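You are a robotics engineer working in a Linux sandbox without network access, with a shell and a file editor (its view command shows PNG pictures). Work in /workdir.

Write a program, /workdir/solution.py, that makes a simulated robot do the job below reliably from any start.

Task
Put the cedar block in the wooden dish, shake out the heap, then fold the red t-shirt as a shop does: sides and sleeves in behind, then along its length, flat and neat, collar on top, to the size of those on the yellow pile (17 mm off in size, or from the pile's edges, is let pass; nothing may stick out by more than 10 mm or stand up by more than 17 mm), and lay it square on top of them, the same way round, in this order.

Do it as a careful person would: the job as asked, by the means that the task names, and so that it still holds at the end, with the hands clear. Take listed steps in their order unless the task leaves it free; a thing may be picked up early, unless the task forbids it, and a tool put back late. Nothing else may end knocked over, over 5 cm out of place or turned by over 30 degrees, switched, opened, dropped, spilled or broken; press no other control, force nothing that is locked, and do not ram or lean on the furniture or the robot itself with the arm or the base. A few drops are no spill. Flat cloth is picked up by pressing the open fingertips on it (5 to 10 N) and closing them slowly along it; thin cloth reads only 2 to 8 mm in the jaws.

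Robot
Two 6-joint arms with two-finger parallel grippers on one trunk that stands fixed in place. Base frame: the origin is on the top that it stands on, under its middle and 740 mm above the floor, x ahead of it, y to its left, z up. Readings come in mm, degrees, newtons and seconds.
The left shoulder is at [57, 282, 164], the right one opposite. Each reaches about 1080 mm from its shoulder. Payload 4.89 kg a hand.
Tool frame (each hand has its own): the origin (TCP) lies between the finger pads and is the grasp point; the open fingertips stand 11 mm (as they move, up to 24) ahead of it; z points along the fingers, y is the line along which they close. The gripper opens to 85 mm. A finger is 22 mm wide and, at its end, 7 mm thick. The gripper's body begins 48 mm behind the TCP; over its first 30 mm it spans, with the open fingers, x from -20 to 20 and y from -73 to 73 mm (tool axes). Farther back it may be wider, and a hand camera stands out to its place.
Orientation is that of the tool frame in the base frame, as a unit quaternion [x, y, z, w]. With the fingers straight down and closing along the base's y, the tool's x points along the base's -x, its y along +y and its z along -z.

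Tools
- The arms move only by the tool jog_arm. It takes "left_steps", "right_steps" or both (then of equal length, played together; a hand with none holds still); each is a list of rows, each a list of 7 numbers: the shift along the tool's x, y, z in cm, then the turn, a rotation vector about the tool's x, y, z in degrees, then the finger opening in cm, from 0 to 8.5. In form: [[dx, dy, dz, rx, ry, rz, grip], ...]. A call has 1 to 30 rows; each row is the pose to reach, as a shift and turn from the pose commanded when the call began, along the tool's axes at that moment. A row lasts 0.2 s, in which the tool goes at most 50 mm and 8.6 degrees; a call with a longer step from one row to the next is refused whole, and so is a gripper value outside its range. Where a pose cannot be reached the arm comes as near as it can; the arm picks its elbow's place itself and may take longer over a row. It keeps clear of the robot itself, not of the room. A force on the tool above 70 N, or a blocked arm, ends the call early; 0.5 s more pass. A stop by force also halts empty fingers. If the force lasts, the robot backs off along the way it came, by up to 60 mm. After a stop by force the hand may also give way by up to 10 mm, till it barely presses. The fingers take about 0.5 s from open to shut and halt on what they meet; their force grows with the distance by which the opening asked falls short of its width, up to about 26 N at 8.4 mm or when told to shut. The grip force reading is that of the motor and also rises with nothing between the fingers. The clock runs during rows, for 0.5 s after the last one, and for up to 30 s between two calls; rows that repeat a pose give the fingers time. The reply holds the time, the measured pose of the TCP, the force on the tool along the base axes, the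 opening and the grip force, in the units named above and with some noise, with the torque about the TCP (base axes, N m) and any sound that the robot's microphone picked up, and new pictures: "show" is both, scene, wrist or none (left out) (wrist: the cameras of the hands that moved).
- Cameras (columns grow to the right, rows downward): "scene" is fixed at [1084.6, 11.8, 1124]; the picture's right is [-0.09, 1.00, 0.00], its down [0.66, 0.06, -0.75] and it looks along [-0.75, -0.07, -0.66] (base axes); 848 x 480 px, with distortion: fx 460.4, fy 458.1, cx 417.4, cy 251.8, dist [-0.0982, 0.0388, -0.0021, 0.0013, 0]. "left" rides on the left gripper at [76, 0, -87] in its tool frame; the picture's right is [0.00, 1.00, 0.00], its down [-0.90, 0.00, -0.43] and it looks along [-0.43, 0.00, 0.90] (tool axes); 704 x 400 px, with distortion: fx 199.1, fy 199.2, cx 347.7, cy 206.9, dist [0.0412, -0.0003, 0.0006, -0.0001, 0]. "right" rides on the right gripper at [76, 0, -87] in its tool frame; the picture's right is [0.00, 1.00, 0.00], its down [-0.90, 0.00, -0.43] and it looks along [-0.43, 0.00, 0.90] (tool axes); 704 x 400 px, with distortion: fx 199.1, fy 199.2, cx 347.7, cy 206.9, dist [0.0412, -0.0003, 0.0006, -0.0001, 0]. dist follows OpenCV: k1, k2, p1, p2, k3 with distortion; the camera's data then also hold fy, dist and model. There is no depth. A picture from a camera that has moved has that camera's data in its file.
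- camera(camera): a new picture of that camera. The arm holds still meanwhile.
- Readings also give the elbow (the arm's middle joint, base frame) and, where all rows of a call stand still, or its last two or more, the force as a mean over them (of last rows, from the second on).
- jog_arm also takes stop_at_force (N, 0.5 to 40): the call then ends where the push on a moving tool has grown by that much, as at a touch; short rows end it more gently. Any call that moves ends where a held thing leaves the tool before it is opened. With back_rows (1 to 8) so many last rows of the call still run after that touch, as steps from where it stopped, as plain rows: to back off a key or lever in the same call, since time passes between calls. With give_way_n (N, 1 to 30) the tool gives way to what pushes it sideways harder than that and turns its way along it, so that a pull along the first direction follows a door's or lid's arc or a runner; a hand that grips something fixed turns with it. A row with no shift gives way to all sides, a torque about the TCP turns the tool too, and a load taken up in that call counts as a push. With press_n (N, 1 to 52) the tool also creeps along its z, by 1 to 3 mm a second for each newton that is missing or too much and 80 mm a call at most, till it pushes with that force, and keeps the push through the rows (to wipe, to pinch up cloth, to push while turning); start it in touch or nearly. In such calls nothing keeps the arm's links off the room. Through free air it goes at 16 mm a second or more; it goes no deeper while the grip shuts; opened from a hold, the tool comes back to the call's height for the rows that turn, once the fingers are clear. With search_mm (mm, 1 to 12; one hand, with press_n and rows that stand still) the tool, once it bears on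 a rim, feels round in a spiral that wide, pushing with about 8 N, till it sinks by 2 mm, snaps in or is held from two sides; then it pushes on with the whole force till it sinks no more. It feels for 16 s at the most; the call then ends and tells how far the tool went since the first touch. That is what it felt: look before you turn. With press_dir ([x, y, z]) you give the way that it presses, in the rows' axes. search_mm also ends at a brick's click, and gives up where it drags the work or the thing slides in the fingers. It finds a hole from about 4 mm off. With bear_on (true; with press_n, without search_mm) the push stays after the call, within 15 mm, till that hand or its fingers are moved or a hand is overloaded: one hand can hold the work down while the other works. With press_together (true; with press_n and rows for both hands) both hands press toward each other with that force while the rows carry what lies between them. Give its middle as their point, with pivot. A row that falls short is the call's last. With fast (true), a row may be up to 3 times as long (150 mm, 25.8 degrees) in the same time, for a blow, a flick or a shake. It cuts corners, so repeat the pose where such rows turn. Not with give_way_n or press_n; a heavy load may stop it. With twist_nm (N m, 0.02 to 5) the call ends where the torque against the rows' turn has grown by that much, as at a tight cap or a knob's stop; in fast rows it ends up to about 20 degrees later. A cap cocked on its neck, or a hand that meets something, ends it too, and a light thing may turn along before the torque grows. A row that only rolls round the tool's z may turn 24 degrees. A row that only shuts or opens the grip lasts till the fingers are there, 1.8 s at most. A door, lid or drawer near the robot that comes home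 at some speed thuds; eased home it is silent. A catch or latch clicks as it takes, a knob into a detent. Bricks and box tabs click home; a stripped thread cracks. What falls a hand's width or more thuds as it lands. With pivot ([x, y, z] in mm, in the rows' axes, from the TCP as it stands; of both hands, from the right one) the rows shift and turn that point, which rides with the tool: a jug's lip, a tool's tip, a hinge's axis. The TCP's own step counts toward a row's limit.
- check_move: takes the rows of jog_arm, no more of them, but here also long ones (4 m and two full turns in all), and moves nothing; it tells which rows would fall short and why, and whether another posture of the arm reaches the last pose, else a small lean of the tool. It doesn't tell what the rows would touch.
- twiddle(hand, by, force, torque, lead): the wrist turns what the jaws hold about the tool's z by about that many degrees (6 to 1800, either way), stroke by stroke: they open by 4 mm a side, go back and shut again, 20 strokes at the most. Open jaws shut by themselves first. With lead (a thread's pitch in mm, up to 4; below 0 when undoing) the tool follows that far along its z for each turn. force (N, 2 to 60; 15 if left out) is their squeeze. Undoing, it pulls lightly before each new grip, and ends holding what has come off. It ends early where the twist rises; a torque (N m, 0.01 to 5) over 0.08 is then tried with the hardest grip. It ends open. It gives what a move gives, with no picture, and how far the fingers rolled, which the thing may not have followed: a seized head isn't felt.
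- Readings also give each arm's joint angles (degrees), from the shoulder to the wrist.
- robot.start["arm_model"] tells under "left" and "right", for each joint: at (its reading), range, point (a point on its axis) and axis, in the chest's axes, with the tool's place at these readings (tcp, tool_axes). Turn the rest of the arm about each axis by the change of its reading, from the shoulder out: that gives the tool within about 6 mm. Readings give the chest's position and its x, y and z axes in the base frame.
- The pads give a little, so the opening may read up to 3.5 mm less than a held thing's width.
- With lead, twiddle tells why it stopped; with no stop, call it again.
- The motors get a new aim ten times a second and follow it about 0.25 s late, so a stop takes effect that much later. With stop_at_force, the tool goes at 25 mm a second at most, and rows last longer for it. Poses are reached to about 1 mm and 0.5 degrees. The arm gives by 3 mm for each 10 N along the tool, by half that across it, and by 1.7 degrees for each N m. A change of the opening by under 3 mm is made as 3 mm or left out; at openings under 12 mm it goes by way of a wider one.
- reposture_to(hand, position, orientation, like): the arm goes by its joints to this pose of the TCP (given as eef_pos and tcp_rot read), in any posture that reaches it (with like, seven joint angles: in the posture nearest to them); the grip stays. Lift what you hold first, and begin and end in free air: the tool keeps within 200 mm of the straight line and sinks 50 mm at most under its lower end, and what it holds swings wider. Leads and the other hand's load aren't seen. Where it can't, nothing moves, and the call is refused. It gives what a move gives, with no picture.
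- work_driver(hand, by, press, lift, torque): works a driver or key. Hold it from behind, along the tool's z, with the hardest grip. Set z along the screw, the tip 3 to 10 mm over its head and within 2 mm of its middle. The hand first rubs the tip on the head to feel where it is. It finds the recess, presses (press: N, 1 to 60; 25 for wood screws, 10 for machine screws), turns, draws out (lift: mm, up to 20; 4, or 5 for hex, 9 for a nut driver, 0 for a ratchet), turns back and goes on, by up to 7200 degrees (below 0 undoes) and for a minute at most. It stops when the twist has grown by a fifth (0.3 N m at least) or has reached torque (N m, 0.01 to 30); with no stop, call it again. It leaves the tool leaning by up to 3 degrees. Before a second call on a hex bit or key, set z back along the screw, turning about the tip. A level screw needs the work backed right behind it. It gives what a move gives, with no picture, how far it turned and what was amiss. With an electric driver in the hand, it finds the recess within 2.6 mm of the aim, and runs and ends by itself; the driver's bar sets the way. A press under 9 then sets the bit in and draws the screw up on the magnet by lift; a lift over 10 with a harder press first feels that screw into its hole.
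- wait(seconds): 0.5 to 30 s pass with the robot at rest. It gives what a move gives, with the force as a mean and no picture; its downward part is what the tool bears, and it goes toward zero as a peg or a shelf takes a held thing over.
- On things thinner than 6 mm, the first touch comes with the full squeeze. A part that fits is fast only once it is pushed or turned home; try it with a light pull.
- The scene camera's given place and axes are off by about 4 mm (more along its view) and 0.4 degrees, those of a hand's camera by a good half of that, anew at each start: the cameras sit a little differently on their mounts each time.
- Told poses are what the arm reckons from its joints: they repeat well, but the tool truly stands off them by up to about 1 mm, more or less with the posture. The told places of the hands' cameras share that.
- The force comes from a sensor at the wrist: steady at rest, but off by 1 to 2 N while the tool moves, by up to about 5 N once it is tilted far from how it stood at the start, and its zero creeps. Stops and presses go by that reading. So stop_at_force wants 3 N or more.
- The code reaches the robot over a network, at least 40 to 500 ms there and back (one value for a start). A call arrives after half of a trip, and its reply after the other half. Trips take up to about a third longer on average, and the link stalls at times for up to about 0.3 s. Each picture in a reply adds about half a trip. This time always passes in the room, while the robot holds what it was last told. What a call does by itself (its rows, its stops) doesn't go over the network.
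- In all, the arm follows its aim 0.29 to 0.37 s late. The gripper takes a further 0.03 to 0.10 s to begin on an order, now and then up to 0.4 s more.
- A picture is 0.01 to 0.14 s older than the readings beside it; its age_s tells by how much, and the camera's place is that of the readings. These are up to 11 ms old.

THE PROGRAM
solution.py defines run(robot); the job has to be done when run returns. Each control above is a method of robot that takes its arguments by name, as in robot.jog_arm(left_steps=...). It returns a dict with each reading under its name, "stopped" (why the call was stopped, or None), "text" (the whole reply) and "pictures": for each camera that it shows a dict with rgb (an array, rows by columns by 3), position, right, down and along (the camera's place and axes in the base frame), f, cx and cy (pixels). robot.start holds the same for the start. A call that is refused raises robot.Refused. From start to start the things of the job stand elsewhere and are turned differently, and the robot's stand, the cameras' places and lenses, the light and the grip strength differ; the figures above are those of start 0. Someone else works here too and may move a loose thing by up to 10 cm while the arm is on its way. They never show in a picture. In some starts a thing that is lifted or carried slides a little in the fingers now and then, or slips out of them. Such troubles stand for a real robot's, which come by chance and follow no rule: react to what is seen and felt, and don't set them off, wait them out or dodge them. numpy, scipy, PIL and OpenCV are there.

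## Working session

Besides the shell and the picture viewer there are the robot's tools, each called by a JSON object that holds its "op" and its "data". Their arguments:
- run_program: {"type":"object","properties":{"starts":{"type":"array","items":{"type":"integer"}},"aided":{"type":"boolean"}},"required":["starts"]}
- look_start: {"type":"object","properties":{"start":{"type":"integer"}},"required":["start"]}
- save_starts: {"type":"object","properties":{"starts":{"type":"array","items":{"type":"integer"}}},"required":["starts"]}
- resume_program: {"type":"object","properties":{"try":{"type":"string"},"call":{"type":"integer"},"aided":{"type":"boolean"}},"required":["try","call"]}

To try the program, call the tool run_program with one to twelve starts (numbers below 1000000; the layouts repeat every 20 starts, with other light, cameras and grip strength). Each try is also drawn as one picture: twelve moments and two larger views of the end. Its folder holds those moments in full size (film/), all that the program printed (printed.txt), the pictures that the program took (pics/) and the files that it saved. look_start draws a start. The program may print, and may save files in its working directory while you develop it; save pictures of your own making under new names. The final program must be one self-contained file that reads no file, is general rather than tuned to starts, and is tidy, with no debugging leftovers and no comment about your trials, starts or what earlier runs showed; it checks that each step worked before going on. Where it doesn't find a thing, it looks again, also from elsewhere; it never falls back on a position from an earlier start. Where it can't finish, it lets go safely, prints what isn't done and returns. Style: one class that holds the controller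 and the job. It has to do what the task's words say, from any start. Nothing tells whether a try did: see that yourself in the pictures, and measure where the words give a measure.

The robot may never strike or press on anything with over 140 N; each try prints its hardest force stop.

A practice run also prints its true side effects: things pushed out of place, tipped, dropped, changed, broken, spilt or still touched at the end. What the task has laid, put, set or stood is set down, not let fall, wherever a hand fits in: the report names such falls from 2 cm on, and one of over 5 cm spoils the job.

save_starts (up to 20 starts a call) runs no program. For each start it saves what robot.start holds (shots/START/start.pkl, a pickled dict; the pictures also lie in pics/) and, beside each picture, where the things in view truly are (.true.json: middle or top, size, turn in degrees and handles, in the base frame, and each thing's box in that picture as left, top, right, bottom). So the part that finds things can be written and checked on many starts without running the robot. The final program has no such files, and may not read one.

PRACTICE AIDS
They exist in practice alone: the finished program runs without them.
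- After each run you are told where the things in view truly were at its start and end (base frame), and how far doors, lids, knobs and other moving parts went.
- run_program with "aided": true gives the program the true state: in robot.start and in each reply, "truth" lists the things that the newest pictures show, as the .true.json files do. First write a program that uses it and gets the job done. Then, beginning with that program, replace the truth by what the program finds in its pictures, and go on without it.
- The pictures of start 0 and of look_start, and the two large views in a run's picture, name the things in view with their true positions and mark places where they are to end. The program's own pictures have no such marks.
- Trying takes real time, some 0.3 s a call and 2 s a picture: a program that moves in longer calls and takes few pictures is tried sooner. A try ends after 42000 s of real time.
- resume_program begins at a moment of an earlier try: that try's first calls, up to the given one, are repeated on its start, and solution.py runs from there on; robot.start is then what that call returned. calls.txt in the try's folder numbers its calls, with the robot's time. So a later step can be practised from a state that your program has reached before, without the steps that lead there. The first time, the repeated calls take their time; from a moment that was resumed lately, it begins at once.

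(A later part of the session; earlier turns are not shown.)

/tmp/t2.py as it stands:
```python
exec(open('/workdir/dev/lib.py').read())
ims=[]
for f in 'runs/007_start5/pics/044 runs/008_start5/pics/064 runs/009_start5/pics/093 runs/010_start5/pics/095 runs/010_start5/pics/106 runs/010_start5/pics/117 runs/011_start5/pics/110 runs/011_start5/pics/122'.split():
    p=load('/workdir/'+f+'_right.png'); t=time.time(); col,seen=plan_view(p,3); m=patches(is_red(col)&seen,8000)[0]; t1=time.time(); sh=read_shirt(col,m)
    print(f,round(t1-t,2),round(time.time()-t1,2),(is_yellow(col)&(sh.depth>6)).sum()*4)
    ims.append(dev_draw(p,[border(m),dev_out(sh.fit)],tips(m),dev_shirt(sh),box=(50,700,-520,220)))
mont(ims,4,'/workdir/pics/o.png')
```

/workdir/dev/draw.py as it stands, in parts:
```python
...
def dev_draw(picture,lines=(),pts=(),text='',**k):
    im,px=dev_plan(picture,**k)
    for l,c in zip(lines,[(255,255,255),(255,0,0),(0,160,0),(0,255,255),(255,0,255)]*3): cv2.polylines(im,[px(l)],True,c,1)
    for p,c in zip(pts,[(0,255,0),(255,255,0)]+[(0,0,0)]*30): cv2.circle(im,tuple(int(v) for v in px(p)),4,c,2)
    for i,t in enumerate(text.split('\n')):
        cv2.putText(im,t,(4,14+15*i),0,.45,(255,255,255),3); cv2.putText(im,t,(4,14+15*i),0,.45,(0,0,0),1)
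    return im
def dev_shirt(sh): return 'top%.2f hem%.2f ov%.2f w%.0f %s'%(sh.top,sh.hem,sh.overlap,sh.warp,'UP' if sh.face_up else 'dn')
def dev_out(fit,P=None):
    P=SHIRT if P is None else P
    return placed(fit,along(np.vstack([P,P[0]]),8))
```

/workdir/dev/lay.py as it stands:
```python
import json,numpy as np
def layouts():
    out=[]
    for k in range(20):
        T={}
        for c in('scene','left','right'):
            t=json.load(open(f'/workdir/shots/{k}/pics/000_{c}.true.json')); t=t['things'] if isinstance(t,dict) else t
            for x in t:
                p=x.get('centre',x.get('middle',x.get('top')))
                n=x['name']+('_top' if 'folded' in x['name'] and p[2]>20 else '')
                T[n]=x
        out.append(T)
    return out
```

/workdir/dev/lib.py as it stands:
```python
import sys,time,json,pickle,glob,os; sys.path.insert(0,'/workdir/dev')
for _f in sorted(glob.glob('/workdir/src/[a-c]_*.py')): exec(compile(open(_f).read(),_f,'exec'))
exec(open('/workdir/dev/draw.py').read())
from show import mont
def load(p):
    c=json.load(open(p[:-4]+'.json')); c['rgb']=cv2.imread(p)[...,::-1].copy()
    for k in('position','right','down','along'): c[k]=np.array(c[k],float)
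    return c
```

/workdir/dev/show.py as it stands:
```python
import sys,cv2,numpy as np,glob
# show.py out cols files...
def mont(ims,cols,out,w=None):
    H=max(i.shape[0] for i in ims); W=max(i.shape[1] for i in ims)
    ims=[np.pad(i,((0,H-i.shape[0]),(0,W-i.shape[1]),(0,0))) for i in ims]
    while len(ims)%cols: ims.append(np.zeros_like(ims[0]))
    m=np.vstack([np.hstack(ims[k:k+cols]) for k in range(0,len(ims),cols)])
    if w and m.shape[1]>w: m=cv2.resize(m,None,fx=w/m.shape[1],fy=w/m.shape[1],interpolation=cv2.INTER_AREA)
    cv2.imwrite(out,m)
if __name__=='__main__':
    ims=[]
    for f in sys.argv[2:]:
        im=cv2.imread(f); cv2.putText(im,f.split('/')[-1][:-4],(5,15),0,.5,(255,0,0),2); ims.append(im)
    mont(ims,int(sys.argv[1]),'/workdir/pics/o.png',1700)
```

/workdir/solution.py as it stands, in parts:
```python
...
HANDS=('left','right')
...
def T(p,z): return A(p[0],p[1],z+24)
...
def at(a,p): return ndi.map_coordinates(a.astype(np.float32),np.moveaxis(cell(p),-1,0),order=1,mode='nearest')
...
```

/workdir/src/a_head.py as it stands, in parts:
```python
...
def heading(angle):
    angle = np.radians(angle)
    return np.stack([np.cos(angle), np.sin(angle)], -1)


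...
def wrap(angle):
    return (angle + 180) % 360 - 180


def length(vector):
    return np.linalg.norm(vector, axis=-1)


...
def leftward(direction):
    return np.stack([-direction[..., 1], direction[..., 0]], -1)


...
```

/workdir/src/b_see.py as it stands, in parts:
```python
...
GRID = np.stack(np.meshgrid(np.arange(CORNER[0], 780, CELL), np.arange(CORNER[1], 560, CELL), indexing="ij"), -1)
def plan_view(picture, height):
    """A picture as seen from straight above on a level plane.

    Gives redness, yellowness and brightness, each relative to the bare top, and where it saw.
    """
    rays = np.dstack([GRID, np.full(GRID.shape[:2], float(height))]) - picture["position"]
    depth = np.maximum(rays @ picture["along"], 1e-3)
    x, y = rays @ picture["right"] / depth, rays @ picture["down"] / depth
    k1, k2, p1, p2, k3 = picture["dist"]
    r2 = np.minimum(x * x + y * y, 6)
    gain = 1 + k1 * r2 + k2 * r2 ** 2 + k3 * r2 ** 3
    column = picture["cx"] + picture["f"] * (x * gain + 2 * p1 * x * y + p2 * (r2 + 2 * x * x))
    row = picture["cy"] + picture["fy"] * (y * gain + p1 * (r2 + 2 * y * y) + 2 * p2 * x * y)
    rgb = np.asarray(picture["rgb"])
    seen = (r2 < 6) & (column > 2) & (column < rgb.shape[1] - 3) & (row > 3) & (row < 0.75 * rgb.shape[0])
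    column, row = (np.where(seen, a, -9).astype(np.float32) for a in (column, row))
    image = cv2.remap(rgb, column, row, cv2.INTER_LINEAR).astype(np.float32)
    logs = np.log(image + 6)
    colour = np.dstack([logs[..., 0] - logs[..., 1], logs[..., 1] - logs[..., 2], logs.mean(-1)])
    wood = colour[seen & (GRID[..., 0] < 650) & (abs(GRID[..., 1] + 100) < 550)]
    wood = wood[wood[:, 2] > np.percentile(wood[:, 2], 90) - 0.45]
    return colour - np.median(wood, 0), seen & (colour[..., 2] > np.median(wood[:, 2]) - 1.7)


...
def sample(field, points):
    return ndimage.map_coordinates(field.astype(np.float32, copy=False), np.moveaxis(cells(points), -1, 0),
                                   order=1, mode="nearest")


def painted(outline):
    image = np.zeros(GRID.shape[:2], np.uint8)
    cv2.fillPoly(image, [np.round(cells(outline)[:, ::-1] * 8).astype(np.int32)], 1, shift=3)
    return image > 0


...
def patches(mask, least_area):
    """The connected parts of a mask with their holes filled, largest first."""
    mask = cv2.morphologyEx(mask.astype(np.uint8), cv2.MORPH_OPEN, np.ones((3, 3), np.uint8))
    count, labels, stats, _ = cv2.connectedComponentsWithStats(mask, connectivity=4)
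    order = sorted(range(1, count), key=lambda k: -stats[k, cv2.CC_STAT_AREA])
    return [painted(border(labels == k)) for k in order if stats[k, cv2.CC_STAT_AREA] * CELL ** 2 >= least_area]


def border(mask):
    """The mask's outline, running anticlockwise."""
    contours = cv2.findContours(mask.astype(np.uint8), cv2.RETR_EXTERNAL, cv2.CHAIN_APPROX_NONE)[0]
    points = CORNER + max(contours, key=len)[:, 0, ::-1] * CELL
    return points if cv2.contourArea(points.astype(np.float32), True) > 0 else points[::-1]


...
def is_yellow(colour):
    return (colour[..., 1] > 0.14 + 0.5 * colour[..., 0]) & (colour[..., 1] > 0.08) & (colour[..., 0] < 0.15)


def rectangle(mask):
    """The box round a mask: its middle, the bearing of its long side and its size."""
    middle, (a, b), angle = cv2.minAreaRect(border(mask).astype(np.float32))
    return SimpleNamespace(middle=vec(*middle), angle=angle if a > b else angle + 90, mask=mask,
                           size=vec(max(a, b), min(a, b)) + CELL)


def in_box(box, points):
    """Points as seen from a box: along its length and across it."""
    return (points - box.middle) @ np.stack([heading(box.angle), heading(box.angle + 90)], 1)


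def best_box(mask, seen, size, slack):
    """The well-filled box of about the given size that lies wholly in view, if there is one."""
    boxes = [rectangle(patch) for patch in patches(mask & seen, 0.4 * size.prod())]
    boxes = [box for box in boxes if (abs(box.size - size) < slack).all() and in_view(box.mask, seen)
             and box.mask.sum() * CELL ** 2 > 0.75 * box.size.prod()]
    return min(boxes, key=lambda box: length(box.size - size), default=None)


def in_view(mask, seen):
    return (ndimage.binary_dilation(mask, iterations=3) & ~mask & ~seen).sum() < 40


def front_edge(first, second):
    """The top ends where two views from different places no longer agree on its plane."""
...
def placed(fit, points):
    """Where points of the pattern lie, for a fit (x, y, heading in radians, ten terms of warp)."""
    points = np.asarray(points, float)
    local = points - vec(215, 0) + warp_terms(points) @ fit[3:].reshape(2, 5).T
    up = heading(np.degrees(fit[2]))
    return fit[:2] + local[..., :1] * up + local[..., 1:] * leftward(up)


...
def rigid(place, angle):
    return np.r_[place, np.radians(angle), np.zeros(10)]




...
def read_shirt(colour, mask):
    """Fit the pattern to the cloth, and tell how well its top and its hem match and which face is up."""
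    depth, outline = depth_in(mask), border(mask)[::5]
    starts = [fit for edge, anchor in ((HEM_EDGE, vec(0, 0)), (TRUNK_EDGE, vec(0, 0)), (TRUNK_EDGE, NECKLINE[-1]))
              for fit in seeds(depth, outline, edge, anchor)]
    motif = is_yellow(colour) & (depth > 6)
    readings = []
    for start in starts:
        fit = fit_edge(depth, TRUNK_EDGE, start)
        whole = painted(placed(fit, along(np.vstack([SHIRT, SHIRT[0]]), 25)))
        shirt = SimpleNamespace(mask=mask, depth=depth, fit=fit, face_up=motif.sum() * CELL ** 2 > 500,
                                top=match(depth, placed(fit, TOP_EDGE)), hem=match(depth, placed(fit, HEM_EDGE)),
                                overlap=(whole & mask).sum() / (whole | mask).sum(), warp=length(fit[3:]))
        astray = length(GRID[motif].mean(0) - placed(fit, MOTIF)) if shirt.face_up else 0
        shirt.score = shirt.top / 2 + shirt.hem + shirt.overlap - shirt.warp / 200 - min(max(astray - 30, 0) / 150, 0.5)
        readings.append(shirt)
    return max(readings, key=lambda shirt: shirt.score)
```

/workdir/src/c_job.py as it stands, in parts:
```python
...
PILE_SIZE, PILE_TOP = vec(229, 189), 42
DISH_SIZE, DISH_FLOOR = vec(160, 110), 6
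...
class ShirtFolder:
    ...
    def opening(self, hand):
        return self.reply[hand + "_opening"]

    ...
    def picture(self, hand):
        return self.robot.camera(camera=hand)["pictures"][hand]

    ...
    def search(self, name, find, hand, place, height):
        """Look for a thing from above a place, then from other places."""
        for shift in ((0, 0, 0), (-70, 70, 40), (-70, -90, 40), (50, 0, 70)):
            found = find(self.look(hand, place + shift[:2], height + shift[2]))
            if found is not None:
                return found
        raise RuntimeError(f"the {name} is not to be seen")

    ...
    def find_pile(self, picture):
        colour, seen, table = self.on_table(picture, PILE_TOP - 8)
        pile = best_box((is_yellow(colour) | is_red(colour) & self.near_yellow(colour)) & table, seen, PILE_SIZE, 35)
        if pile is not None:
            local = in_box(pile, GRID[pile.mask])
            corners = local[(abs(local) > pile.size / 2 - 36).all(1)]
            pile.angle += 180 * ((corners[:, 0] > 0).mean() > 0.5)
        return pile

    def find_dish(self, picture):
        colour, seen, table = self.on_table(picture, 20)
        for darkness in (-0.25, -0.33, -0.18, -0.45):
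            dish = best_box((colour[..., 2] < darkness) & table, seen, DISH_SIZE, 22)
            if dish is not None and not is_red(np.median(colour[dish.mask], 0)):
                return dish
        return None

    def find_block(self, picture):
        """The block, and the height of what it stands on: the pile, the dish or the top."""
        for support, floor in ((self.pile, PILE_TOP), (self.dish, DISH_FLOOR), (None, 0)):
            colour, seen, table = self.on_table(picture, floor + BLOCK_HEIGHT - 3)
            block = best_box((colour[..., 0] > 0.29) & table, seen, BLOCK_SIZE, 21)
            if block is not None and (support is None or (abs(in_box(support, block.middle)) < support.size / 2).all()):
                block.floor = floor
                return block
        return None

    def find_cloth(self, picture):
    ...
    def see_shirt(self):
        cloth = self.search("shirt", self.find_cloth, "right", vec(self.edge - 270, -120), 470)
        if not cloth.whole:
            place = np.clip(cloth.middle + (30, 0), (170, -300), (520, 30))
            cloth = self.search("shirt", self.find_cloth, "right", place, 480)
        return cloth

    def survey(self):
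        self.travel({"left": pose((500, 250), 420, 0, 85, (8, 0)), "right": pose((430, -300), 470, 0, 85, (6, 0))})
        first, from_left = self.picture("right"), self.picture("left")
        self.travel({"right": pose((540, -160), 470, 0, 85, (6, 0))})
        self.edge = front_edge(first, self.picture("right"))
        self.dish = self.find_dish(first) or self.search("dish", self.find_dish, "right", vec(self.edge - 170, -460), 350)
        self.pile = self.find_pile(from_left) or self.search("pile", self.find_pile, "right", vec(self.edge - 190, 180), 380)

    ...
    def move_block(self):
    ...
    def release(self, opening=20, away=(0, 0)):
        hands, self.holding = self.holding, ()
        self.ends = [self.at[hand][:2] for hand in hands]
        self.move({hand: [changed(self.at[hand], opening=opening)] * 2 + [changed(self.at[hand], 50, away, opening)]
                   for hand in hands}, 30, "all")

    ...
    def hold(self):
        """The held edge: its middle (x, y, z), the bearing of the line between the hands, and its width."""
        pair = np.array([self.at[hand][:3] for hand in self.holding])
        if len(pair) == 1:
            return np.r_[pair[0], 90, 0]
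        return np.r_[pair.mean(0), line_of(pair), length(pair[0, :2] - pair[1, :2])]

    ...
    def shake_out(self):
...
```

```bash
cd /workdir; python3 - <<'EOF'
s=open('src/b_see.py').read()
s=s.replace('''    return (colour[..., 1] > 0.14 + 0.5 * colour[..., 0]) & (colour[..., 1] > 0.08) & (colour[..., 0] < 0.15)''','''    return colour @ vec(-2, 1, 0.15) > 0.19''')
s=s.replace('''motif = is_yellow(colour) & (depth > 6)''','''motif = (colour[..., 1] - colour[..., 0] > 0.1) & (depth > 6)''')
open('src/b_see.py','w').write(s)
s=open('src/c_job.py').read()
a=s.index('        pile = best_box((is_yellow'); b=s.index('        return pile\n')
s=s[:a]+'''        pile = best_box(is_yellow(colour) & table, seen, PILE_SIZE, 35)
        if pile is not None:
            ahead, aside = np.moveaxis(in_box(pile, GRID), -1, 0)
            near, far = (colour[..., 2][(abs(ahead - end) < 22) & (abs(aside) < 45)].std() for end in (72, -72))
            pile.angle += 180 * (far > near)
'''+s[b:]
open('src/c_job.py','w').write(s)
EOF
cat > /tmp/t3.py <<'EOF'
exec(open('/workdir/dev/lib.py').read())
from lay import layouts
L=layouts(); ims=[]
for k in (0,1,3,6,7,8,10,13,14,15,18,19):
    S=pickle.load(open(f'/workdir/runs/013_start{k}/shots.pkl','rb')); t=L[k]['folded child t-shirt_top']; d=L[k]['wooden dish']; b=L[k]['cedar block']
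    J=ShirtFolder.__new__(ShirtFolder); J.edge=front_edge(S['R1'],S['R2']); o=[k,J.edge]
    def err(x,t,da=0,m=360): return None if x is None else (np.round(x.middle-t.get('centre',t.get('top'))[:2]).astype(int).tolist(),round(wrap((x.angle-t['yaw']-da)*360/m)*m/360),x.size.round().astype(int).tolist())
    J.pile=J.dish=None
    for n in('L3','R3','L1'): x=J.find_pile(S[n]); o+=['P'+n,err(x,t,90)]; J.pile=x or J.pile
    for n in('R1',): x=J.find_dish(S[n]); o+=['D',err(x,d,90,180)]; J.dish=x or J.dish
    if J.pile:
      for n in('L1',): x=J.find_block(S[n]); o+=['B',err(x,b,0,180)]
    x=J.find_cloth(S['R3']); o+=[x and (x.middle.round().tolist(),x.whole,dev_shirt(x))]
    print(*o)
EOF
python3 /tmp/t3.py; python3 /tmp/t2.py
```

```text
0 620.0 PL3 ([0, 1], -1, [222, 189]) PR3 ([-2, -6], 1, [222, 194]) PL1 ([-2, 1], 0, [224, 184]) D None B ([-5, 1], -4, [62, 34]) ([155.0, 205.0], np.False_, 'top0.00 hem0.31 ov0.26 w30 dn')
1 626.0 PL3 ([3, 5], -4, [222, 193]) PR3 ([0, -3], 1, [225, 188]) PL1 ([3, 6], -1, [220, 189]) D None B ([0, 4], -1, [65, 34]) ([137.0, 209.0], np.False_, 'top0.00 hem0.37 ov0.23 w34 dn')
3 624.0 PL3 ([1, 2], 0, [217, 183]) PR3 ([-2, -1], 2, [226, 190]) PL1 ([2, 2], 0, [215, 179]) D None B ([-2, 1], -1, [66, 35]) ([136.0, 217.0], np.False_, 'top0.72 hem0.00 ov0.23 w27 dn')
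6 468.0 PL3 None PR3 ([-6, -4], 1, [226, 190]) PL1 None D None B ([2, -3], -1, [66, 38]) None
7 628.0 PL3 ([3, 4], 1, [220, 194]) PR3 ([3, -4], 1, [224, 190]) PL1 ([1, 2], 1, [220, 190]) D None B ([0, 0], 0, [65, 34]) ([186.0, 94.0], np.False_, 'top0.56 hem0.00 ov0.24 w27 dn')
8 622.0 PL3 ([9, 1], 0, [218, 190]) PR3 ([1, -10], 0, [221, 194]) PL1 ([7, -3], 0, [221, 185]) D None B ([5, -2], 0, [63, 33]) ([117.0, 176.0], np.False_, 'top0.00 hem0.45 ov0.19 w35 dn')
10 472.0 PL3 None PR3 ([-2, -5], 1, [226, 197]) PL1 None D None B ([2, -2], 0, [67, 36]) None
13 618.0 PL3 ([5, 11], 1, [222, 199]) PR3 ([-2, -4], 1, [221, 190]) PL1 ([4, 7], 1, [224, 192]) D None B ([1, 5], 0, [64, 33]) ([175.0, 222.0], np.True_, 'top0.70 hem0.00 ov0.27 w29 UP')
14 524.0 PL3 None PR3 ([4, -15], 1, [222, 200]) PL1 None D None B ([-3, 0], 1, [65, 37]) None
15 518.0 PL3 None PR3 ([-5, -6], 0, [222, 191]) PL1 ([3, 2], 0, [228, 188]) D None B ([1, 0], 0, [64, 37]) None
18 620.0 PL3 ([3, 0], 0, [224, 188]) PR3 ([-7, -14], 180, [237, 194]) PL1 ([0, -1], 1, [227, 187]) D None B ([0, -2], -1, [65, 34]) ([164.0, 210.0], np.False_, 'top0.64 hem0.00 ov0.22 w27 dn')
19 570.0 PL3 ([6, 6], -1, [224, 199]) PR3 ([-3, -1], 1, [222, 184]) PL1 ([3, 4], -1, [221, 195]) D None B ([1, 0], 0, [66, 35]) ([91.0, 145.0], np.False_, 'top0.00 hem0.29 ov0.10 w24 dn')
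runs/007_start5/pics/044 0.04 0.11 0
runs/008_start5/pics/064 0.03 0.1 0
runs/009_start5/pics/093 0.03 0.1 0
runs/010_start5/pics/095 0.03 0.1 0
runs/010_start5/pics/106 0.03 0.1 1852
runs/010_start5/pics/117 0.02 0.09 0
runs/011_start5/pics/110 0.03 0.1 1592
runs/011_start5/pics/122 0.03 0.1 1688
```

```bash
cd /workdir; cat > /tmp/t4.py <<'EOF'
exec(open('/workdir/dev/lib.py').read())
from lay import layouts
L=layouts(); ims=[]
for k in (0,1,3,6,7,8,10,13,14,15,18,19):
    S=pickle.load(open(f'/workdir/runs/013_start{k}/shots.pkl','rb')); d=L[k]['wooden dish']; c=d.get('centre',d.get('top')); p=S['R1']
    col,seen=plan_view(p,20); e=front_edge(S['R1'],S['R2'])
    ms=[m for m in patches((col[...,2]<-.25)&seen&(GRID[...,0]<e+25),5000) if sample(m,vec(*c[:2])[None])[0]>.5]
    r=rectangle(ms[0]) if ms else None
    print(k,d,r and (r.size.round(),round(r.angle),in_view(r.mask,seen),round(r.mask.sum()*4/r.size.prod(),2)))
    ims.append(dev_draw(p,[border(m) for m in ms],[],str(k),height=20,box=(c[0]-130,c[0]+130,c[1]-130,c[1]+130),s=1.))
mont(ims,6,'/workdir/pics/o.png')
EOF
python3 /tmp/t4.py | cut -c1-220
```

```text
0 {'name': 'wooden dish', 'top': [442.0, -495.0, 5.0], 'size': [100.0, 150.0], 'yaw': 85.0} (array([174., 136.]), 172, np.False_, np.float64(0.82))
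1 {'name': 'wooden dish', 'top': [473.0, -518.0, 5.0], 'size': [100.0, 150.0], 'yaw': 71.0} (array([189., 143.]), 162, np.False_, np.float64(0.78))
3 {'name': 'wooden dish', 'centre': [519.0, -486.0, 12.0], 'size': [110.0, 160.0, 24.0], 'yaw': 82.0, 'tilt': 0, 'foot_top_z': [0.0, 24.0], 'box': [108, 88, 208, 192]} (array([178., 136.]), 174, np.False_, np.float64(0.8
6 {'name': 'wooden dish', 'top': [325.0, -501.0, 5.0], 'size': [100.0, 150.0], 'yaw': 101.0} (array([189., 145.]), 7, np.False_, np.float64(0.79))
7 {'name': 'wooden dish', 'centre': [492.0, -519.0, 12.0], 'size': [110.0, 160.0, 24.0], 'yaw': 110.0, 'tilt': 0, 'foot_top_z': [0.0, 24.0], 'box': [168, 16, 278, 143]} (array([177., 139.]), 18, np.False_, np.float64(0.8
8 {'name': 'wooden dish', 'top': [479.0, -528.0, 5.0], 'size': [100.0, 150.0], 'yaw': 89.0} (array([168., 130.]), 180, np.False_, np.float64(0.85))
10 {'name': 'wooden dish', 'top': [280.0, -494.0, 5.0], 'size': [100.0, 150.0], 'yaw': 74.0} (array([180., 153.]), 162, np.False_, np.float64(0.77))
13 {'name': 'wooden dish', 'centre': [455.0, -487.0, 12.0], 'size': [110.0, 160.0, 24.0], 'yaw': 126.0, 'tilt': 0, 'foot_top_z': [0.0, 24.0], 'box': [37, -15, 221, 130]} (array([179., 133.]), 37, np.False_, np.float64(0.
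14 {'name': 'wooden dish', 'top': [363.0, -505.0, 5.0], 'size': [100.0, 150.0], 'yaw': 120.0} (array([199., 138.]), 30, np.False_, np.float64(0.78))
15 {'name': 'wooden dish', 'top': [403.0, -534.0, 5.0], 'size': [100.0, 150.0], 'yaw': 90.0} (array([180., 132.]), 180, np.True_, np.float64(0.92))
18 {'name': 'wooden dish', 'centre': [458.0, -494.0, 12.0], 'size': [110.0, 160.0, 24.0], 'yaw': 84.0, 'tilt': 0, 'foot_top_z': [0.0, 24.0], 'box': [55, 28, 190, 163]} (array([184., 141.]), 179, np.True_, np.float64(0.88
19 {'name': 'wooden dish', 'centre': [433.0, -483.0, 12.0], 'size': [110.0, 160.0, 24.0], 'yaw': 68.0, 'tilt': 0, 'foot_top_z': [0.0, 24.0], 'box': [199, 58, 275, 167]} (array([174., 139.]), 160, np.False_, np.float64(0.
```

View /workdir/pics/o.png

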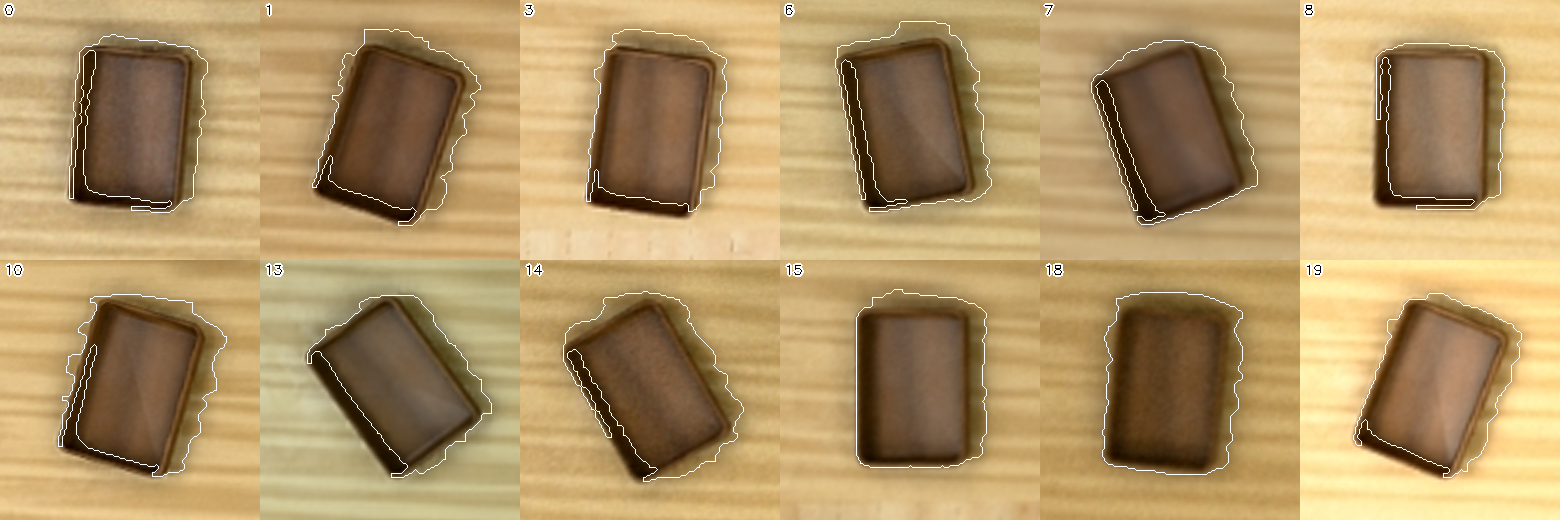

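```bash
cd /workdir; python3 - <<'EOF'
s=open('src/b_see.py').read()
s=s.replace('''    return colour - np.median(wood, 0), seen & (colour[..., 2] > np.median(wood[:, 2]) - 1.7)''','''    colour -= np.median(wood, 0)
    fingers = (row > 0.54 * rgb.shape[0]) & (colour[..., 2] < -1.0) & (colour[..., 0] < 0.1)
    return colour, seen & ~fingers''')
open('src/b_see.py','w').write(s)
EOF
cat > /tmp/t4.py <<'EOF'
exec(open('/workdir/dev/lib.py').read())
from lay import layouts
L=layouts(); ims=[]
for k in (0,1,3,6,7,8,10,13,14,15,18,19):
    S=pickle.load(open(f'/workdir/runs/013_start{k}/shots.pkl','rb')); d=L[k]['wooden dish']; c=d.get('centre',d.get('top')); p=S['R1']
    col,seen=plan_view(p,20); box=SimpleNamespace(middle=vec(*c[:2]),angle=d['yaw']+90); q=abs(in_box(box,GRID))
    ins=(q<(72,47)).all(-1); out=(q<(110,85)).all(-1)&(q>(92,67)).any(-1)
    a,b=col[ins],col[out]; w=np.linalg.solve(np.cov(a.T)+np.cov(b.T),a.mean(0)-b.mean(0))
    print(k,a.mean(0).round(2),b.mean(0).round(2),(w/w[1]).round(2),end=' ')
    for ww in ((-2,1,.15),(-1,1,.4),(-2,1,.5)):
        f=col@vec(*ww); print('|',np.percentile(f[ins],[50,98]).round(2),np.percentile(f[out],[2,50]).round(2),end='')
    print()
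EOF
python3 /tmp/t4.py | cut -c1-220
```

```text
0 [ 0.15  0.   -0.8 ] [ 0.   -0.02 -0.04] [-0.54  1.    0.58] | [-0.42 -0.12] [-0.08 -0.03]| [-0.47 -0.2 ] [-0.11 -0.03]| [-0.66 -0.5 ] [-0.16 -0.04]
1 [ 0.18  0.07 -0.85] [ 0.01  0.   -0.05] [-3.09  1.    0.15] | [-0.42 -0.19] [-0.06 -0.01]| [-0.45 -0.27] [-0.09 -0.02]| [-0.69 -0.58] [-0.15 -0.03]
3 [ 0.16  0.05 -0.78] [ 0.   -0.02 -0.04] [-2.24  1.    0.14] | [-0.39 -0.31] [-0.08 -0.03]| [-0.42 -0.34] [-0.11 -0.03]| [-0.64 -0.53] [-0.18 -0.03]
6 [ 0.16  0.06 -0.82] [ 0.02  0.02 -0.09] [-2.24  1.    0.34] | [-0.4  -0.04] [-0.07 -0.02]| [-0.43 -0.15] [-0.12 -0.02]| [-0.65 -0.51] [-0.18 -0.05]
7 [ 0.14 -0.01 -0.74] [-0.   -0.03  0.  ] [-2.37  1.    0.21] | [-0.42 -0.23] [-0.08 -0.02]| [-0.45 -0.33] [-0.1  -0.02]| [-0.66 -0.52] [-0.15 -0.02]
8 [ 0.11 -0.01 -0.63] [-0.   -0.04  0.02] [-0.48  1.    0.6 ] | [-0.33  0.03] [-0.08 -0.03]| [-0.38 -0.07] [-0.1  -0.03]| [-0.49 -0.38] [-0.17 -0.02]
10 [ 0.17  0.12 -0.91] [ 0.01  0.03 -0.12] [-1.78  1.    0.44] | [-0.38  0.06] [-0.05 -0.02]| [-0.42 -0.04] [-0.1  -0.03]| [-0.65 -0.53] [-0.18 -0.05]
13 [ 0.17  0.15 -0.87] [ 0.   -0.01 -0.02] [-3.22  1.    0.23] | [-0.38  0.18] [-0.07 -0.02]| [-0.4   0.03] [-0.1  -0.01]| [-0.62 -0.49] [-0.19 -0.01]
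14 [ 0.17  0.11 -0.86] [ 0.01  0.01 -0.07] [-1.94  1.    0.46] | [-0.39 -0.06] [-0.08 -0.02]| [-0.42 -0.17] [-0.1  -0.03]| [-0.66 -0.52] [-0.17 -0.04]
15 [ 0.13  0.07 -0.78] [ 0.01 -0.01 -0.03] [-1.76  1.    0.47] | [-0.35  0.23] [-0.08 -0.02]| [-0.4  0.1] [-0.12 -0.02]| [-0.56 -0.42] [-0.19 -0.02]
18 [ 0.18  0.2  -0.9 ] [ 0.   -0.   -0.06] [-2.53  1.    0.42] | [-0.3  0. ] [-0.06 -0.01]| [-0.35 -0.13] [-0.1  -0.02]| [-0.59 -0.47] [-0.15 -0.03]
19 [ 0.18  0.02 -0.7 ] [ 0.02 -0.02 -0.03] [-0.47  1.    0.63] | [-0.46 -0.16] [-0.18 -0.07]| [-0.45 -0.19] [-0.15 -0.05]| [-0.66 -0.54] [-0.27 -0.07]
```

```bash
cd /workdir; python3 - <<'EOF'
s=open('src/c_job.py').read()
a=s.index('        for darkness in'); b=s.index('    def find_block')
s=s[:a]+'''        return best_box((colour @ vec(-2, 1, 0.5) < -0.33) & table, seen, DISH_SIZE, 22)

'''+s[b:]
s+='''
    def clear_pile(self):
        for _ in range(5):
            try:
                self.move_block()
            except RuntimeError as trouble:
                print("setback:", trouble)
                if self.holding:
                    self.release(60)
            self.dish = self.search("dish", self.find_dish, "right", self.dish.middle, 240)
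            block = self.find_block(self.picture("right"))
            if block is not None and block.floor == DISH_FLOOR:
                return
        raise RuntimeError("the block is not in the dish")
'''
open('src/c_job.py','w').write(s)
EOF
sed -i 's/for n in(.L3.,.R3.,.L1.)/for n in("R3","L1")/' /tmp/t3.py; python3 /tmp/t3.py | grep -o ' D .* B' 
cat > dev/build.py <<'EOF'
import sys,glob
parts=[open(f).read() for f in sorted(glob.glob('/workdir/src/[a-y]_*.py'))]
if sys.argv[1]=='final': parts.append(open('/workdir/src/z_run.py').read())
else: parts+=['\n'+open('/workdir/dev/'+f).read() for f in('draw.py','wrap.py','exp/'+sys.argv[1]+'.py')]
open('/workdir/solution.py','w').write(''.join(parts))
EOF
mkdir -p dev/exp; cat > dev/wrap.py <<'EOF'
import time, builtins, traceback, functools
_log=open('log.txt','w'); _t0=time.time(); DEV=SimpleNamespace(pic=None,n=0,truth={},calls=0,job=None,depth=0,quiet=False)
def note(*a): builtins.print('%3d %5.0f %5.0f'%(DEV.calls,DEV.job.reply['time_s'] if DEV.job else 0,time.time()-_t0),*a,file=_log,flush=True)
print=note
def _r(x,n=0):
    if isinstance(x,dict): return {k:_r(v,n) for k,v in x.items()}
    if isinstance(x,(list,tuple)): return [_r(v,n) for v in x]
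    if isinstance(x,np.ndarray): return (np.round(x).astype(int) if n==0 else np.round(x,n)).tolist()
    if isinstance(x,(float,np.floating)): return round(float(x),1)
    if isinstance(x,SimpleNamespace): return _r({k:v for k,v in vars(x).items() if k in('middle','angle','size','floor')})
    return x
class Spy:
    def __init__(s,r): s.r=r; s.start=r.start; s.Refused=r.Refused
    def __getattr__(s,n):
        def f(**k):
            r=getattr(s.r,n)(**k); DEV.calls+=1
            for l in r['text'].split('\n'):
                if not l.startswith(('time_s','left_','right_','chest','left joints','right joints','picture','stops so','hardest')) and l.strip() and 'as much as was asked' not in l: note('  TEXT',l[:250])
            if r.get('truth'): DEV.truth.update({t['name']+('2' if t['name'].startswith('folded') and t['centre'][2]<20 else ''):t for t in(r['truth']['things'] if isinstance(r['truth'],dict) else r['truth'])})
            if n=='camera': DEV.pic=r['pictures'][k['camera']]
            return r
        return f
def dev_truth():
    t=DEV.truth.get('red t-shirt')
    return t and {k:_r(np.array(t[k])) if k!='lies_open' else t[k] for k in('lies_open','top_z','own_corners','neck') if k in t}
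def dev_save(name,im):
    if not DEV.quiet: cv2.imwrite('v%03d_%s.jpg'%(DEV.calls,name),im)
def dev_state(J): return ' '.join('%s%s o=%.1f F%s'%(h[0],_r(J.at[h][:6]),J.opening(h),_r(np.array(J.reply[h+'_ft_force']))) for h in HANDS)
def hook(name,before=None,after=None):
    f=getattr(ShirtFolder,name)
    @functools.wraps(f)
    def g(J,*a,**k):
        if before: before(J,*a,**k)
        r=f(J,*a,**k)
        if after: after(J,r,*a,**k)
        return r
    setattr(ShirtFolder,name,g)
def _cloth(J,r,p):
    DEV.cloth=r
    if r is not None: DEV.cpic=p; note('cloth',dev_shirt(r),'whole' if r.whole else 'CUT',dev_truth())
def _draw(J,pts=(),name='look'):
    c=DEV.cloth
    if not DEV.quiet: dev_save(name,dev_draw(DEV.cpic,[border(c.mask),dev_out(c.fit)],pts,'%d %s %s\n%s'%(DEV.calls,name,DEV.truth.get('red t-shirt',{}).get('lies_open',''),dev_shirt(c)),box=(J.edge-640,J.edge+30,-520,280),s=2.4))
hook('find_cloth',after=_cloth)
for _n in('find_pile','find_dish','find_block'): hook(_n,after=lambda J,r,p,n=_n:note(n,_r(r)))
for _n in('draw_out','open_up','relay','move_block','recover'): hook(_n,before=lambda J,*a,n=_n,**k:(setattr(DEV,'step',n+''.join(str(x)[0] for x in a[1:])),note('==',DEV.step)))
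hook('pinch',before=lambda J,st,*a,**k:_draw(J,[st[h][:2] for h in HANDS if h in st],DEV.step),after=lambda J,r,*a,**k:note('pinched',dev_state(J)))
hook('hang',after=lambda J,r,*a,**k:note('hung',_r(J.hold()),dev_state(J)))
hook('plan_lay',after=lambda J,r,*a,**k:note('lay at',_r(r)))
hook('release',before=lambda J,*a,**k:note('release',dev_state(J)))
hook('survey',after=lambda J,r:note('edge',J.edge))
hook('play',before=lambda J,p,room,**k:room<0 and note('  room',_r(room),{h:[_r(q[0]),_r(q[-1])] for h,q in p.items()}))
def run(robot):
    J=DEV.job=ShirtFolder(Spy(robot))
    try: experiment(J); builtins.print('ok',round(J.reply['time_s']),round(time.time()-_t0))
    except Exception as e:
        note(traceback.format_exc()); builtins.print('FAIL',repr(e)[:150],round(J.reply['time_s']),round(time.time()-_t0))
EOF
cat > dev/exp/block.py <<'EOF'
def experiment(J):
    J.survey(); J.clear_pile(); note(DEV.truth.get('cedar block'),DEV.truth.get('wooden dish'))
    J.see_shirt(); _draw(J)
EOF
cat > dev/exp/unfold.py <<'EOF'
def experiment(J):
    J.survey(); J.clear_pile()
    try: J.shake_out()
    finally: _draw(J)
EOF
cat > dev/dry.py <<'EOF'
# kinematic dry run of solution.py with made-up cloth: dry.py layout seed
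import sys,os,pickle,numpy as np,importlib.util,time
from scipy.spatial.transform import Rotation as Rot
sys.path.insert(0,'/workdir/dev'); from lay import layouts
EDGE={6:470,10:470,14:524,15:520,19:570}; L=layouts()
class R:
    class Refused(Exception): pass
    def __init__(s,k,m):
        s.st={a:b for a,b in pickle.load(open(f'/workdir/shots/{k}/start.pkl','rb')).items() if a not in('pictures',)}; s.st['text']=''; s.start=dict(s.st); s.m=m
    def camera(s,camera): return dict(s.st,pictures={camera:None})
    def wait(s,seconds): return dict(s.st)
    def jog_arm(s,left_steps=None,right_steps=None,fast=False,stop_at_force=None,**k):
        s.st['stopped']=None
        for h,rows in (('left',left_steps),('right',right_steps)):
            if not rows: continue
            assert len(rows)<=30
            a=np.array([[0]*7]+rows); m=3 if fast else 1
            assert np.linalg.norm(np.diff(a[:,:3],axis=0),axis=1).max()<=5*m and a[:,6].min()>=0 and a[:,6].max()<=8.5
            Q=Rot.from_rotvec(a[:,3:6],degrees=True); assert np.degrees((Q[:-1].inv()*Q[1:]).magnitude()).max()<=8.6*m
            i=-1
            if stop_at_force and left_steps and right_steps: i=min(len(rows),1); s.st['stopped']='touch'
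            R0=Rot.from_quat(s.st[h+'_tcp_rot']); s.st[h+'_eef_pos']=list(s.st[h+'_eef_pos']+R0.apply(a[i,:3]*10)); s.st[h+'_tcp_rot']=list((R0*Q[i]).as_quat())
            s.st[h+'_opening']=a[i,6]*10 or (3 if s.m.DEV.step!='move_block' else 35)
            y=s.m.DEV.job.at[h][3]; s.st[h+'_joint angles']=[0]*6+[y if h=='left' else -y]
        s.st['time_s']+=.2*len(left_steps or right_steps)+.5
        return dict(s.st)
def dry(k,seed):
    os.makedirs(f'/tmp/dry{k}',exist_ok=True); os.chdir(f'/tmp/dry{k}'); sp=importlib.util.spec_from_file_location('sol','/workdir/solution.py'); m=importlib.util.module_from_spec(sp); sp.loader.exec_module(m)
    m.DEV.quiet=True; m.DEV.step=''; T=L[k]; rng=np.random.default_rng(seed); C=m.ShirtFolder; vec=m.vec; NS=m.SimpleNamespace
    def box(c,a,size):
        b=NS(middle=vec(*c[:2]),angle=a,size=size); b.mask=(abs(m.in_box(b,m.GRID))<size/2).all(-1); return b
    p,d,b=T['folded child t-shirt_top'],T['wooden dish'],T['cedar block']; W=NS(block=box(b['centre'],b['yaw'],m.BLOCK_SIZE),up=False); W.block.floor=42
    m.front_edge=lambda a,b:EDGE.get(k,624)
    C.find_pile=lambda J,_:box(p['centre'],p['yaw']+90,m.PILE_SIZE); C.find_dish=lambda J,_:box(d.get('top',d.get('centre')),d['yaw']+90,m.DISH_SIZE); C.find_block=lambda J,_:W.block
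    m.hook('move_block',after=lambda J,r:setattr(W.block,'floor',m.DISH_FLOOR))
    c=vec(*T['red t-shirt']['centre'][:2]); W.poly=c+np.array([(55,-74),(40,-20),(100,0),(10,110),(-100,10),(-20,-60)]); W.motif=None
    def cloth(J,_):
        mask=m.painted(W.poly); col=np.zeros(m.GRID.shape[:2]+(3,))
        if W.motif is not None: col[m.length(m.GRID-W.motif)<25,1]=1
        s=m.read_shirt(col,mask); s.middle=m.GRID[mask].mean(0); s.whole=True; m.DEV.cloth=s; m.note('cloth',m.dev_shirt(s)); return s
    C.find_cloth=cloth
    def pinched(J,r,st,*a,**kw):
        if m.DEV.step.startswith('relay'):
            s=m.DEV.cloth; v=(st['left'][:2]-st['right'][:2])@m.leftward(m.heading(np.degrees(s.fit[2]))); W.good=(v<0)==bool(s.face_up)
    m.hook('pinch',after=pinched)
    def laid(J,r,cloth,later,width,side=1,*a,**kw):
        l=m.heading(r[2]); f=lambda q:r[:2]-side*m.leftward(l)*np.array(q)[...,:1]+l*np.array(q)[...,1:]; W.poly=f(cloth); W.motif=None
        if m.DEV.step=='open_up':
            fit=m.rigid(f(vec(180,0)),r[2]+rng.choice([0,180,45,135])+rng.normal(0,15)); W.poly=m.placed(fit,np.vstack([m.SHIRT[:4],[(330,0)],m.SHIRT[-4:]])); W.motif=m.placed(fit,m.MOTIF) if rng.random()<.5 else None
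        if m.DEV.step=='relayT' and W.good==(side>0): W.motif=f(vec(94,0))
        if m.DEV.step=='relayF' and W.good!=(side>0): W.motif=f(vec(276,0))
    m.hook('plan_lay',after=laid); m.W=W
    if hasattr(m,'dry_hooks'): m.dry_hooks(W)
    print(k,end=' '); m.run(R(k,m)); t=open('log.txt').read().split('\n')
    print('   ',[l.split('== ')[1] for l in t if '== ' in l],[l.split('lay at ')[1] for l in t if 'lay at' in l][-2:],[l.split()[4] for l in t if ' room ' in l and 'setback' not in l])
if __name__=='__main__':
    for k in eval(sys.argv[1]): dry(k,int(sys.argv[2])*100+k)
EOF
python3 dev/build.py unfold; time python3 dev/dry.py '[0,6]' 0; cut -c1-250 /tmp/dry0/log.txt
```

```text
 D ([-3, 1], 1, [167, 119]) B
 D ([3, -1], 1, [169, 117]) B
 D ([-1, 2], 0, [170, 117]) B
 D ([-6, -4], 0, [166, 117]) B
 D ([3, -2], 0, [165, 119]) B
 D ([-2, 2], 0, [164, 117]) B
 D ([-3, 2], 0, [164, 117]) B
 D ([-4, 3], 0, [163, 115]) B
 D ([0, -3], 0, [165, 117]) B
 D ([-5, 3], 0, [162, 116]) B
 D ([-1, -4], 1, [165, 114]) B
 D ([-5, 4], 2, [173, 122]) B
0 FAIL RuntimeError('the shirt does not come to lie flat') 243 6
    ['move_block', 'open_up', 'draw_out', 'recover', 'open_up', 'draw_out', 'open_up', 'recover', 'relayF', 'relayT', 'recover', 'relayT', 'recover', 'relayT', 'recover', 'relayT', 'recover', 'relayT', 'recover'] ['[138, -40, 83]', '[138, -40, 83]'] ['-31.9', '-1.3', '-9.5', '-27.2', '-3.5', '-26.3', '-3.5', '-26.3', '-3.5', '-26.3', '-3.5', '-26.3']
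6 FAIL RuntimeError('the shirt does not come to lie flat') 193 4
    ['move_block', 'open_up', 'recover', 'open_up', 'draw_out', 'recover', 'open_up', 'draw_out', 'recover', 'open_up', 'draw_out', 'recover', 'open_up', 'draw_out', 'recover', 'open_up', 'draw_out', 'recover', 'open_up', 'draw_out', 'recover', 'open_up', 'draw_out', 'recover', 'open_up', 'draw_out', 'recover'] ['[48, -52, 82]', '[48, -52, 82]'] ['-24.2', '-19.4', '-48.9', '-4.9', '-48.9', '-4.9', '-48.9', '-4.9', '-17.7', '-17.7', '-48.9', '-4.9', '-17.7']
  5     3     0 edge 624
  5     3     0 == move_block
 16    19     0 release l[520, 570, 280, 0, 0, 0] o=85.0 F[0, 0, 0] r[442, -495, 4, -5, 0, 0] o=35.0 F[0, 0, 0]
 22    24     0 cloth top0.00 hem0.48 ov0.16 w32 dn
 22    24     0 == open_up
 22    24     0 == draw_out
 22    24     1   room -31.9 {'left': [[491, 395, 266, 0, 2, 0, 44], [196, 140, 50, 0, 0, 0, 44]], 'right': [[420, -156, 453, 0, 8, 0, 85], [480, -520, 280, 0, 0, 0, 85]]}
 22    24     1 == recover
 22    24     1 setback: the arms have no room for a move
 23    24     1 cloth top0.00 hem0.48 ov0.16 w32 dn
 23    24     1 == open_up
 23    24     1 == draw_out
 25    30     1 pinched l[520, 570, 280, 0, 0, 0] o=85.0 F[0, 0, 0] r[196, 140, 0, 0, 0, 0] o=3.0 F[0, 0, 0]
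 27    37     1 hung [514, -130, 490, 90, 0] l[520, 570, 280, 0, 0, 0] o=85.0 F[0, 0, 0] r[514, -130, 490, 0, 0, 0] o=3.0 F[0, 0, 0]
 27    37     1 lay at [129, -109, 97]
 29    44     1 release l[520, 570, 280, 0, 0, 0] o=85.0 F[0, 0, 0] r[129, -109, 7, 0, 14, 8] o=3.0 F[0, 0, 0]
 29    44     1   room -1.3 {'right': [[129, -109, 7, 0, 14, 8, 20], [121, -110, 57, 0, 14, 8, 20]]}
 32    48     1 cloth top0.46 hem0.43 ov0.68 w41 dn
 32    48     1 == open_up
 35    57     1 pinched l[146, -138, 0, 18, 0, 0] o=3.0 F[0, 0, 0] r[548, -8, 0, 198, 0, 0] o=3.0 F[0, 0, 0]
 38    66     1 hung [514, -130, 470, 90, 435] l[514, 87, 470, -90, 0, 0] o=3.0 F[0, 0, 0] r[514, -347, 470, 90, 0, 0] o=3.0 F[0, 0, 0]
 38    66     1 lay at [228, -196, 120]
 40    73     1 release l[119, -8, 7, -60, 0, -8] o=3.0 F[0, 0, 0] r[337, -384, 7, 120, 0, 0] o=3.0 F[0, 0, 0]
 40    73     1   room -9.5 {'left': [[119, -8, 7, -60, 0, -8, 20], [112, -12, 57, -60, 0, -8, 20]], 'right': [[337, -384, 7, 120, 0, 0, 20], [330, -388, 57, 120, 0, 0, 20]]}
 40    73     1 == recover
 40    73     1 setback: the arms have no room for a move
 42    78     2 cloth top0.46 hem0.99 ov0.87 w40 UP
 42    78     2 == relayF
 45    86     2 pinched l[314, 126, 0, -17, 0, 0] o=3.0 F[0, 0, 0] r[572, 48, 0, 163, 0, 0] o=3.0 F[0, 0, 0]
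 48    95     2 hung [514, -130, 440, 90, 289] l[514, 14, 440, -90, 0, 0] o=3.0 F[0, 0, 0] r[514, -274, 440, 90, 0, 0] o=3.0 F[0, 0, 0]
 48    95     2 lay at [183, -298, 120]
 50   102     2 release l[111, -173, 7, -60, 6, 8] o=3.0 F[0, 0, 0] r[255, -423, 7, 120, 16, 0] o=3.0 F[0, 0, 0]
 53   108     2 cloth top1.00 hem1.00 ov0.98 w2 dn
 53   108     2 == relayT
 55   115     2 pinched l[444, -12, 0, -60, 0, 0] o=3.0 F[0, 0, 0] r[562, -218, 0, 120, 0, 0] o=3.0 F[0, 0, 0]
 58   123     2 hung [514, -130, 440, 90, 257] l[514, -2, 440, -90, 0, 0] o=3.0 F[0, 0, 0] r[514, -258, 440, 90, 0, 0] o=3.0 F[0, 0, 0]
 58   123     2 lay at [138, -40, 83]
 60   129     2 release l[154, 87, 7, -97, 0, 0] o=3.0 F[0, 0, 0] r[122, -167, 9, 83, 16, 16] o=3.0 F[0, 0, 0]
 60   129     2   room -27.2 {'left': [[154, 87, 7, -97, 0, 0, 20], [146, 88, 57, -97, 0, 0, 20]], 'right': [[122, -167, 9, 83, 16, 16, 20], [114, -166, 59, 83, 16, 16, 20]]}
 60   129     2 == recover
 60   129     2 setback: the arms have no room for a move
 62   134     3 cloth top1.00 hem1.00 ov0.98 w2 UP
 62   134     3 == relayT
 62   134     3   room -3.5 {'left': [[492, 394, 268, -7, 8, 0, 32], [152, 76, 50, -96, 0, 0, 32]], 'right': [[392, -123, 443, 6, 8, 8, 32], [126, -158, 54, 84, 3, 24, 32]]}
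 64   142     3 pinched l[152, 76, 0, -96, 0, 0] o=3.0 F[0, 0, 0] r[126, -158, 4, 84, 3, 24] o=3.0 F[0, 0, 0]
 67   151     3 hung [514, -130, 440, 90, 255] l[514, -2, 440, -90, 0, 0] o=3.0 F[0, 0, 0] r[514, -258, 440, 90, 0, 0] o=3.0 F[0, 0, 0]
 67   151     3 lay at [138, -40, 83]
 69   158     3 release l[154, 87, 7, -97, 0, 0] o=3.0 F[0, 0, 0] r[122, -167, 9, 83, 16, 16] o=3.0 F[0, 0, 0]
 69   158     3   room -26.3 {'left': [[154, 87, 7, -97, 0, 0, 20], [146, 88, 57, -97, 0, 0, 20]], 'right': [[122, -167, 9, 83, 16, 16, 20], [115, -166, 59, 83, 16, 16, 20]]}
 69   158     3 == recover
 69   158     3 setback: the arms have no room for a move
 71   163     4 cloth top1.00 hem1.00 ov0.98 w2 UP
 71   163     4 == relayT
 71   163     4   room -3.5 {'left': [[492, 394, 268, -7, 8, 0, 32], [152, 76, 50, -96, 0, 0, 32]], 'right': [[392, -123, 443, 6, 8, 8, 32], [126, -158, 54, 84, 3, 24, 32]]}
 73   170     4 pinched l[152, 76, 0, -96, 0, 0] o=3.0 F[0, 0, 0] r[126, -158, 4, 84, 3, 24] o=3.0 F[0, 0, 0]
 76   180     4 hung [514, -130, 440, 90, 255] l[514, -2, 440, -90, 0, 0] o=3.0 F[0, 0, 0] r[514, -258, 440, 90, 0, 0] o=3.0 F[0, 0, 0]
 76   180     4 lay at [138, -40, 83]
 78   186     4 release l[154, 87, 7, -97, 0, 0] o=3.0 F[0, 0, 0] r[122, -167, 9, 83, 16, 16] o=3.0 F[0, 0, 0]
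 78   186     4   room -26.3 {'left': [[154, 87, 7, -97, 0, 0, 20], [146, 88, 57, -97, 0, 0, 20]], 'right': [[122, -167, 9, 83, 16, 16, 20], [115, -166, 59, 83, 16, 16, 20]]}
 78   186     4 == recover
 78   186     4 setback: the arms have no room for a move
 80   191     5 cloth top1.00 hem1.00 ov0.98 w2 UP
 80   191     5 == relayT
 80   191     5   room -3.5 {'left': [[492, 394, 268, -7, 8, 0, 32], [152, 76, 50, -96, 0, 0, 32]], 'right': [[392, -123, 443, 6, 8, 8, 32], [126, -158, 54, 84, 3, 24, 32]]}
 82   198     5 pinched l[152, 76, 0, -96, 0, 0] o=3.0 F[0, 0, 0] r[126, -158, 4, 84, 3, 24] o=3.0 F[0, 0, 0]
 85   208     5 hung [514, -130, 440, 90, 255] l[514, -2, 440, -90, 0, 0] o=3.0 F[0, 0, 0] r[514, -258, 440, 90, 0, 0] o=3.0 F[0, 0, 0]
 85   208     5 lay at [138, -40, 83]
 87   214     5 release l[154, 87, 7, -97, 0, 0] o=3.0 F[0, 0, 0] r[122, -167, 9, 83, 16, 16] o=3.0 F[0, 0, 0]
 87   214     5   room -26.3 {'left': [[154, 87, 7, -97, 0, 0, 20], [146, 88, 57, -97, 0, 0, 20]], 'right': [[122, -167, 9, 83, 16, 16, 20], [115, -166, 59, 83, 16, 16, 20]]}
 87   214     5 == recover
 87   214     5 setback: the arms have no room for a move
 89   220     5 cloth top1.00 hem1.00 ov0.98 w2 UP
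 89   220     5 == relayT
 89   220     6   room -3.5 {'left': [[492, 394, 268, -7, 8, 0, 32], [152, 76, 50, -96, 0, 0, 32]], 'right': [[392, -123, 443, 6, 8, 8, 32], [126, -158, 54, 84, 3, 24, 32]]}
 91   227     6 pinched l[152, 76, 0, -96, 0, 0] o=3.0 F[0, 0, 0] r[126, -158, 4, 84, 3, 24] o=3.0 F[0, 0, 0]
 94   237     6 hung [514, -130, 440, 90, 255] l[514, -2, 440, -90, 0, 0] o=3.0 F[0, 0, 0] r[514, -258, 440, 90, 0, 0] o=3.0 F[0, 0, 0]
 94   237     6 lay at [138, -40, 83]
 96   243     6 release l[154, 87, 7, -97, 0, 0] o=3.0 F[0, 0, 0] r[122, -167, 9, 83, 16, 16] o=3.0 F[0, 0, 0]
 96   243     6   room -26.3 {'left': [[154, 87, 7, -97, 0, 0, 20], [146, 88, 57, -97, 0, 0, 20]], 'right': [[122, -167, 9, 83, 16, 16, 20], [115, -166, 59, 83, 16, 16, 20]]}
 96   243     6 == recover
 96   243     6 setback: the arms have no room for a move
 96   243     6 Traceback (most recent call last):
  File "/workdir/solution.py", line 979, in run
    try: experiment(J); builtins.print('ok',round(J.reply['time_s']),round(time.time()-_t0))
         ~~~~~~~~~~^^^
  File "/workdir/solution.py", line 985, in experiment
    try: J.shake_out()
         ~~~~~~~~~~~^^
  File "/workdir/solution.py", line 874, in shake_out
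    raise RuntimeError("the shirt does not come to lie flat")
RuntimeError: the shirt does not come to lie flat

real	0m10.740s
user	0m10.442s
sys	0m0.504s
```

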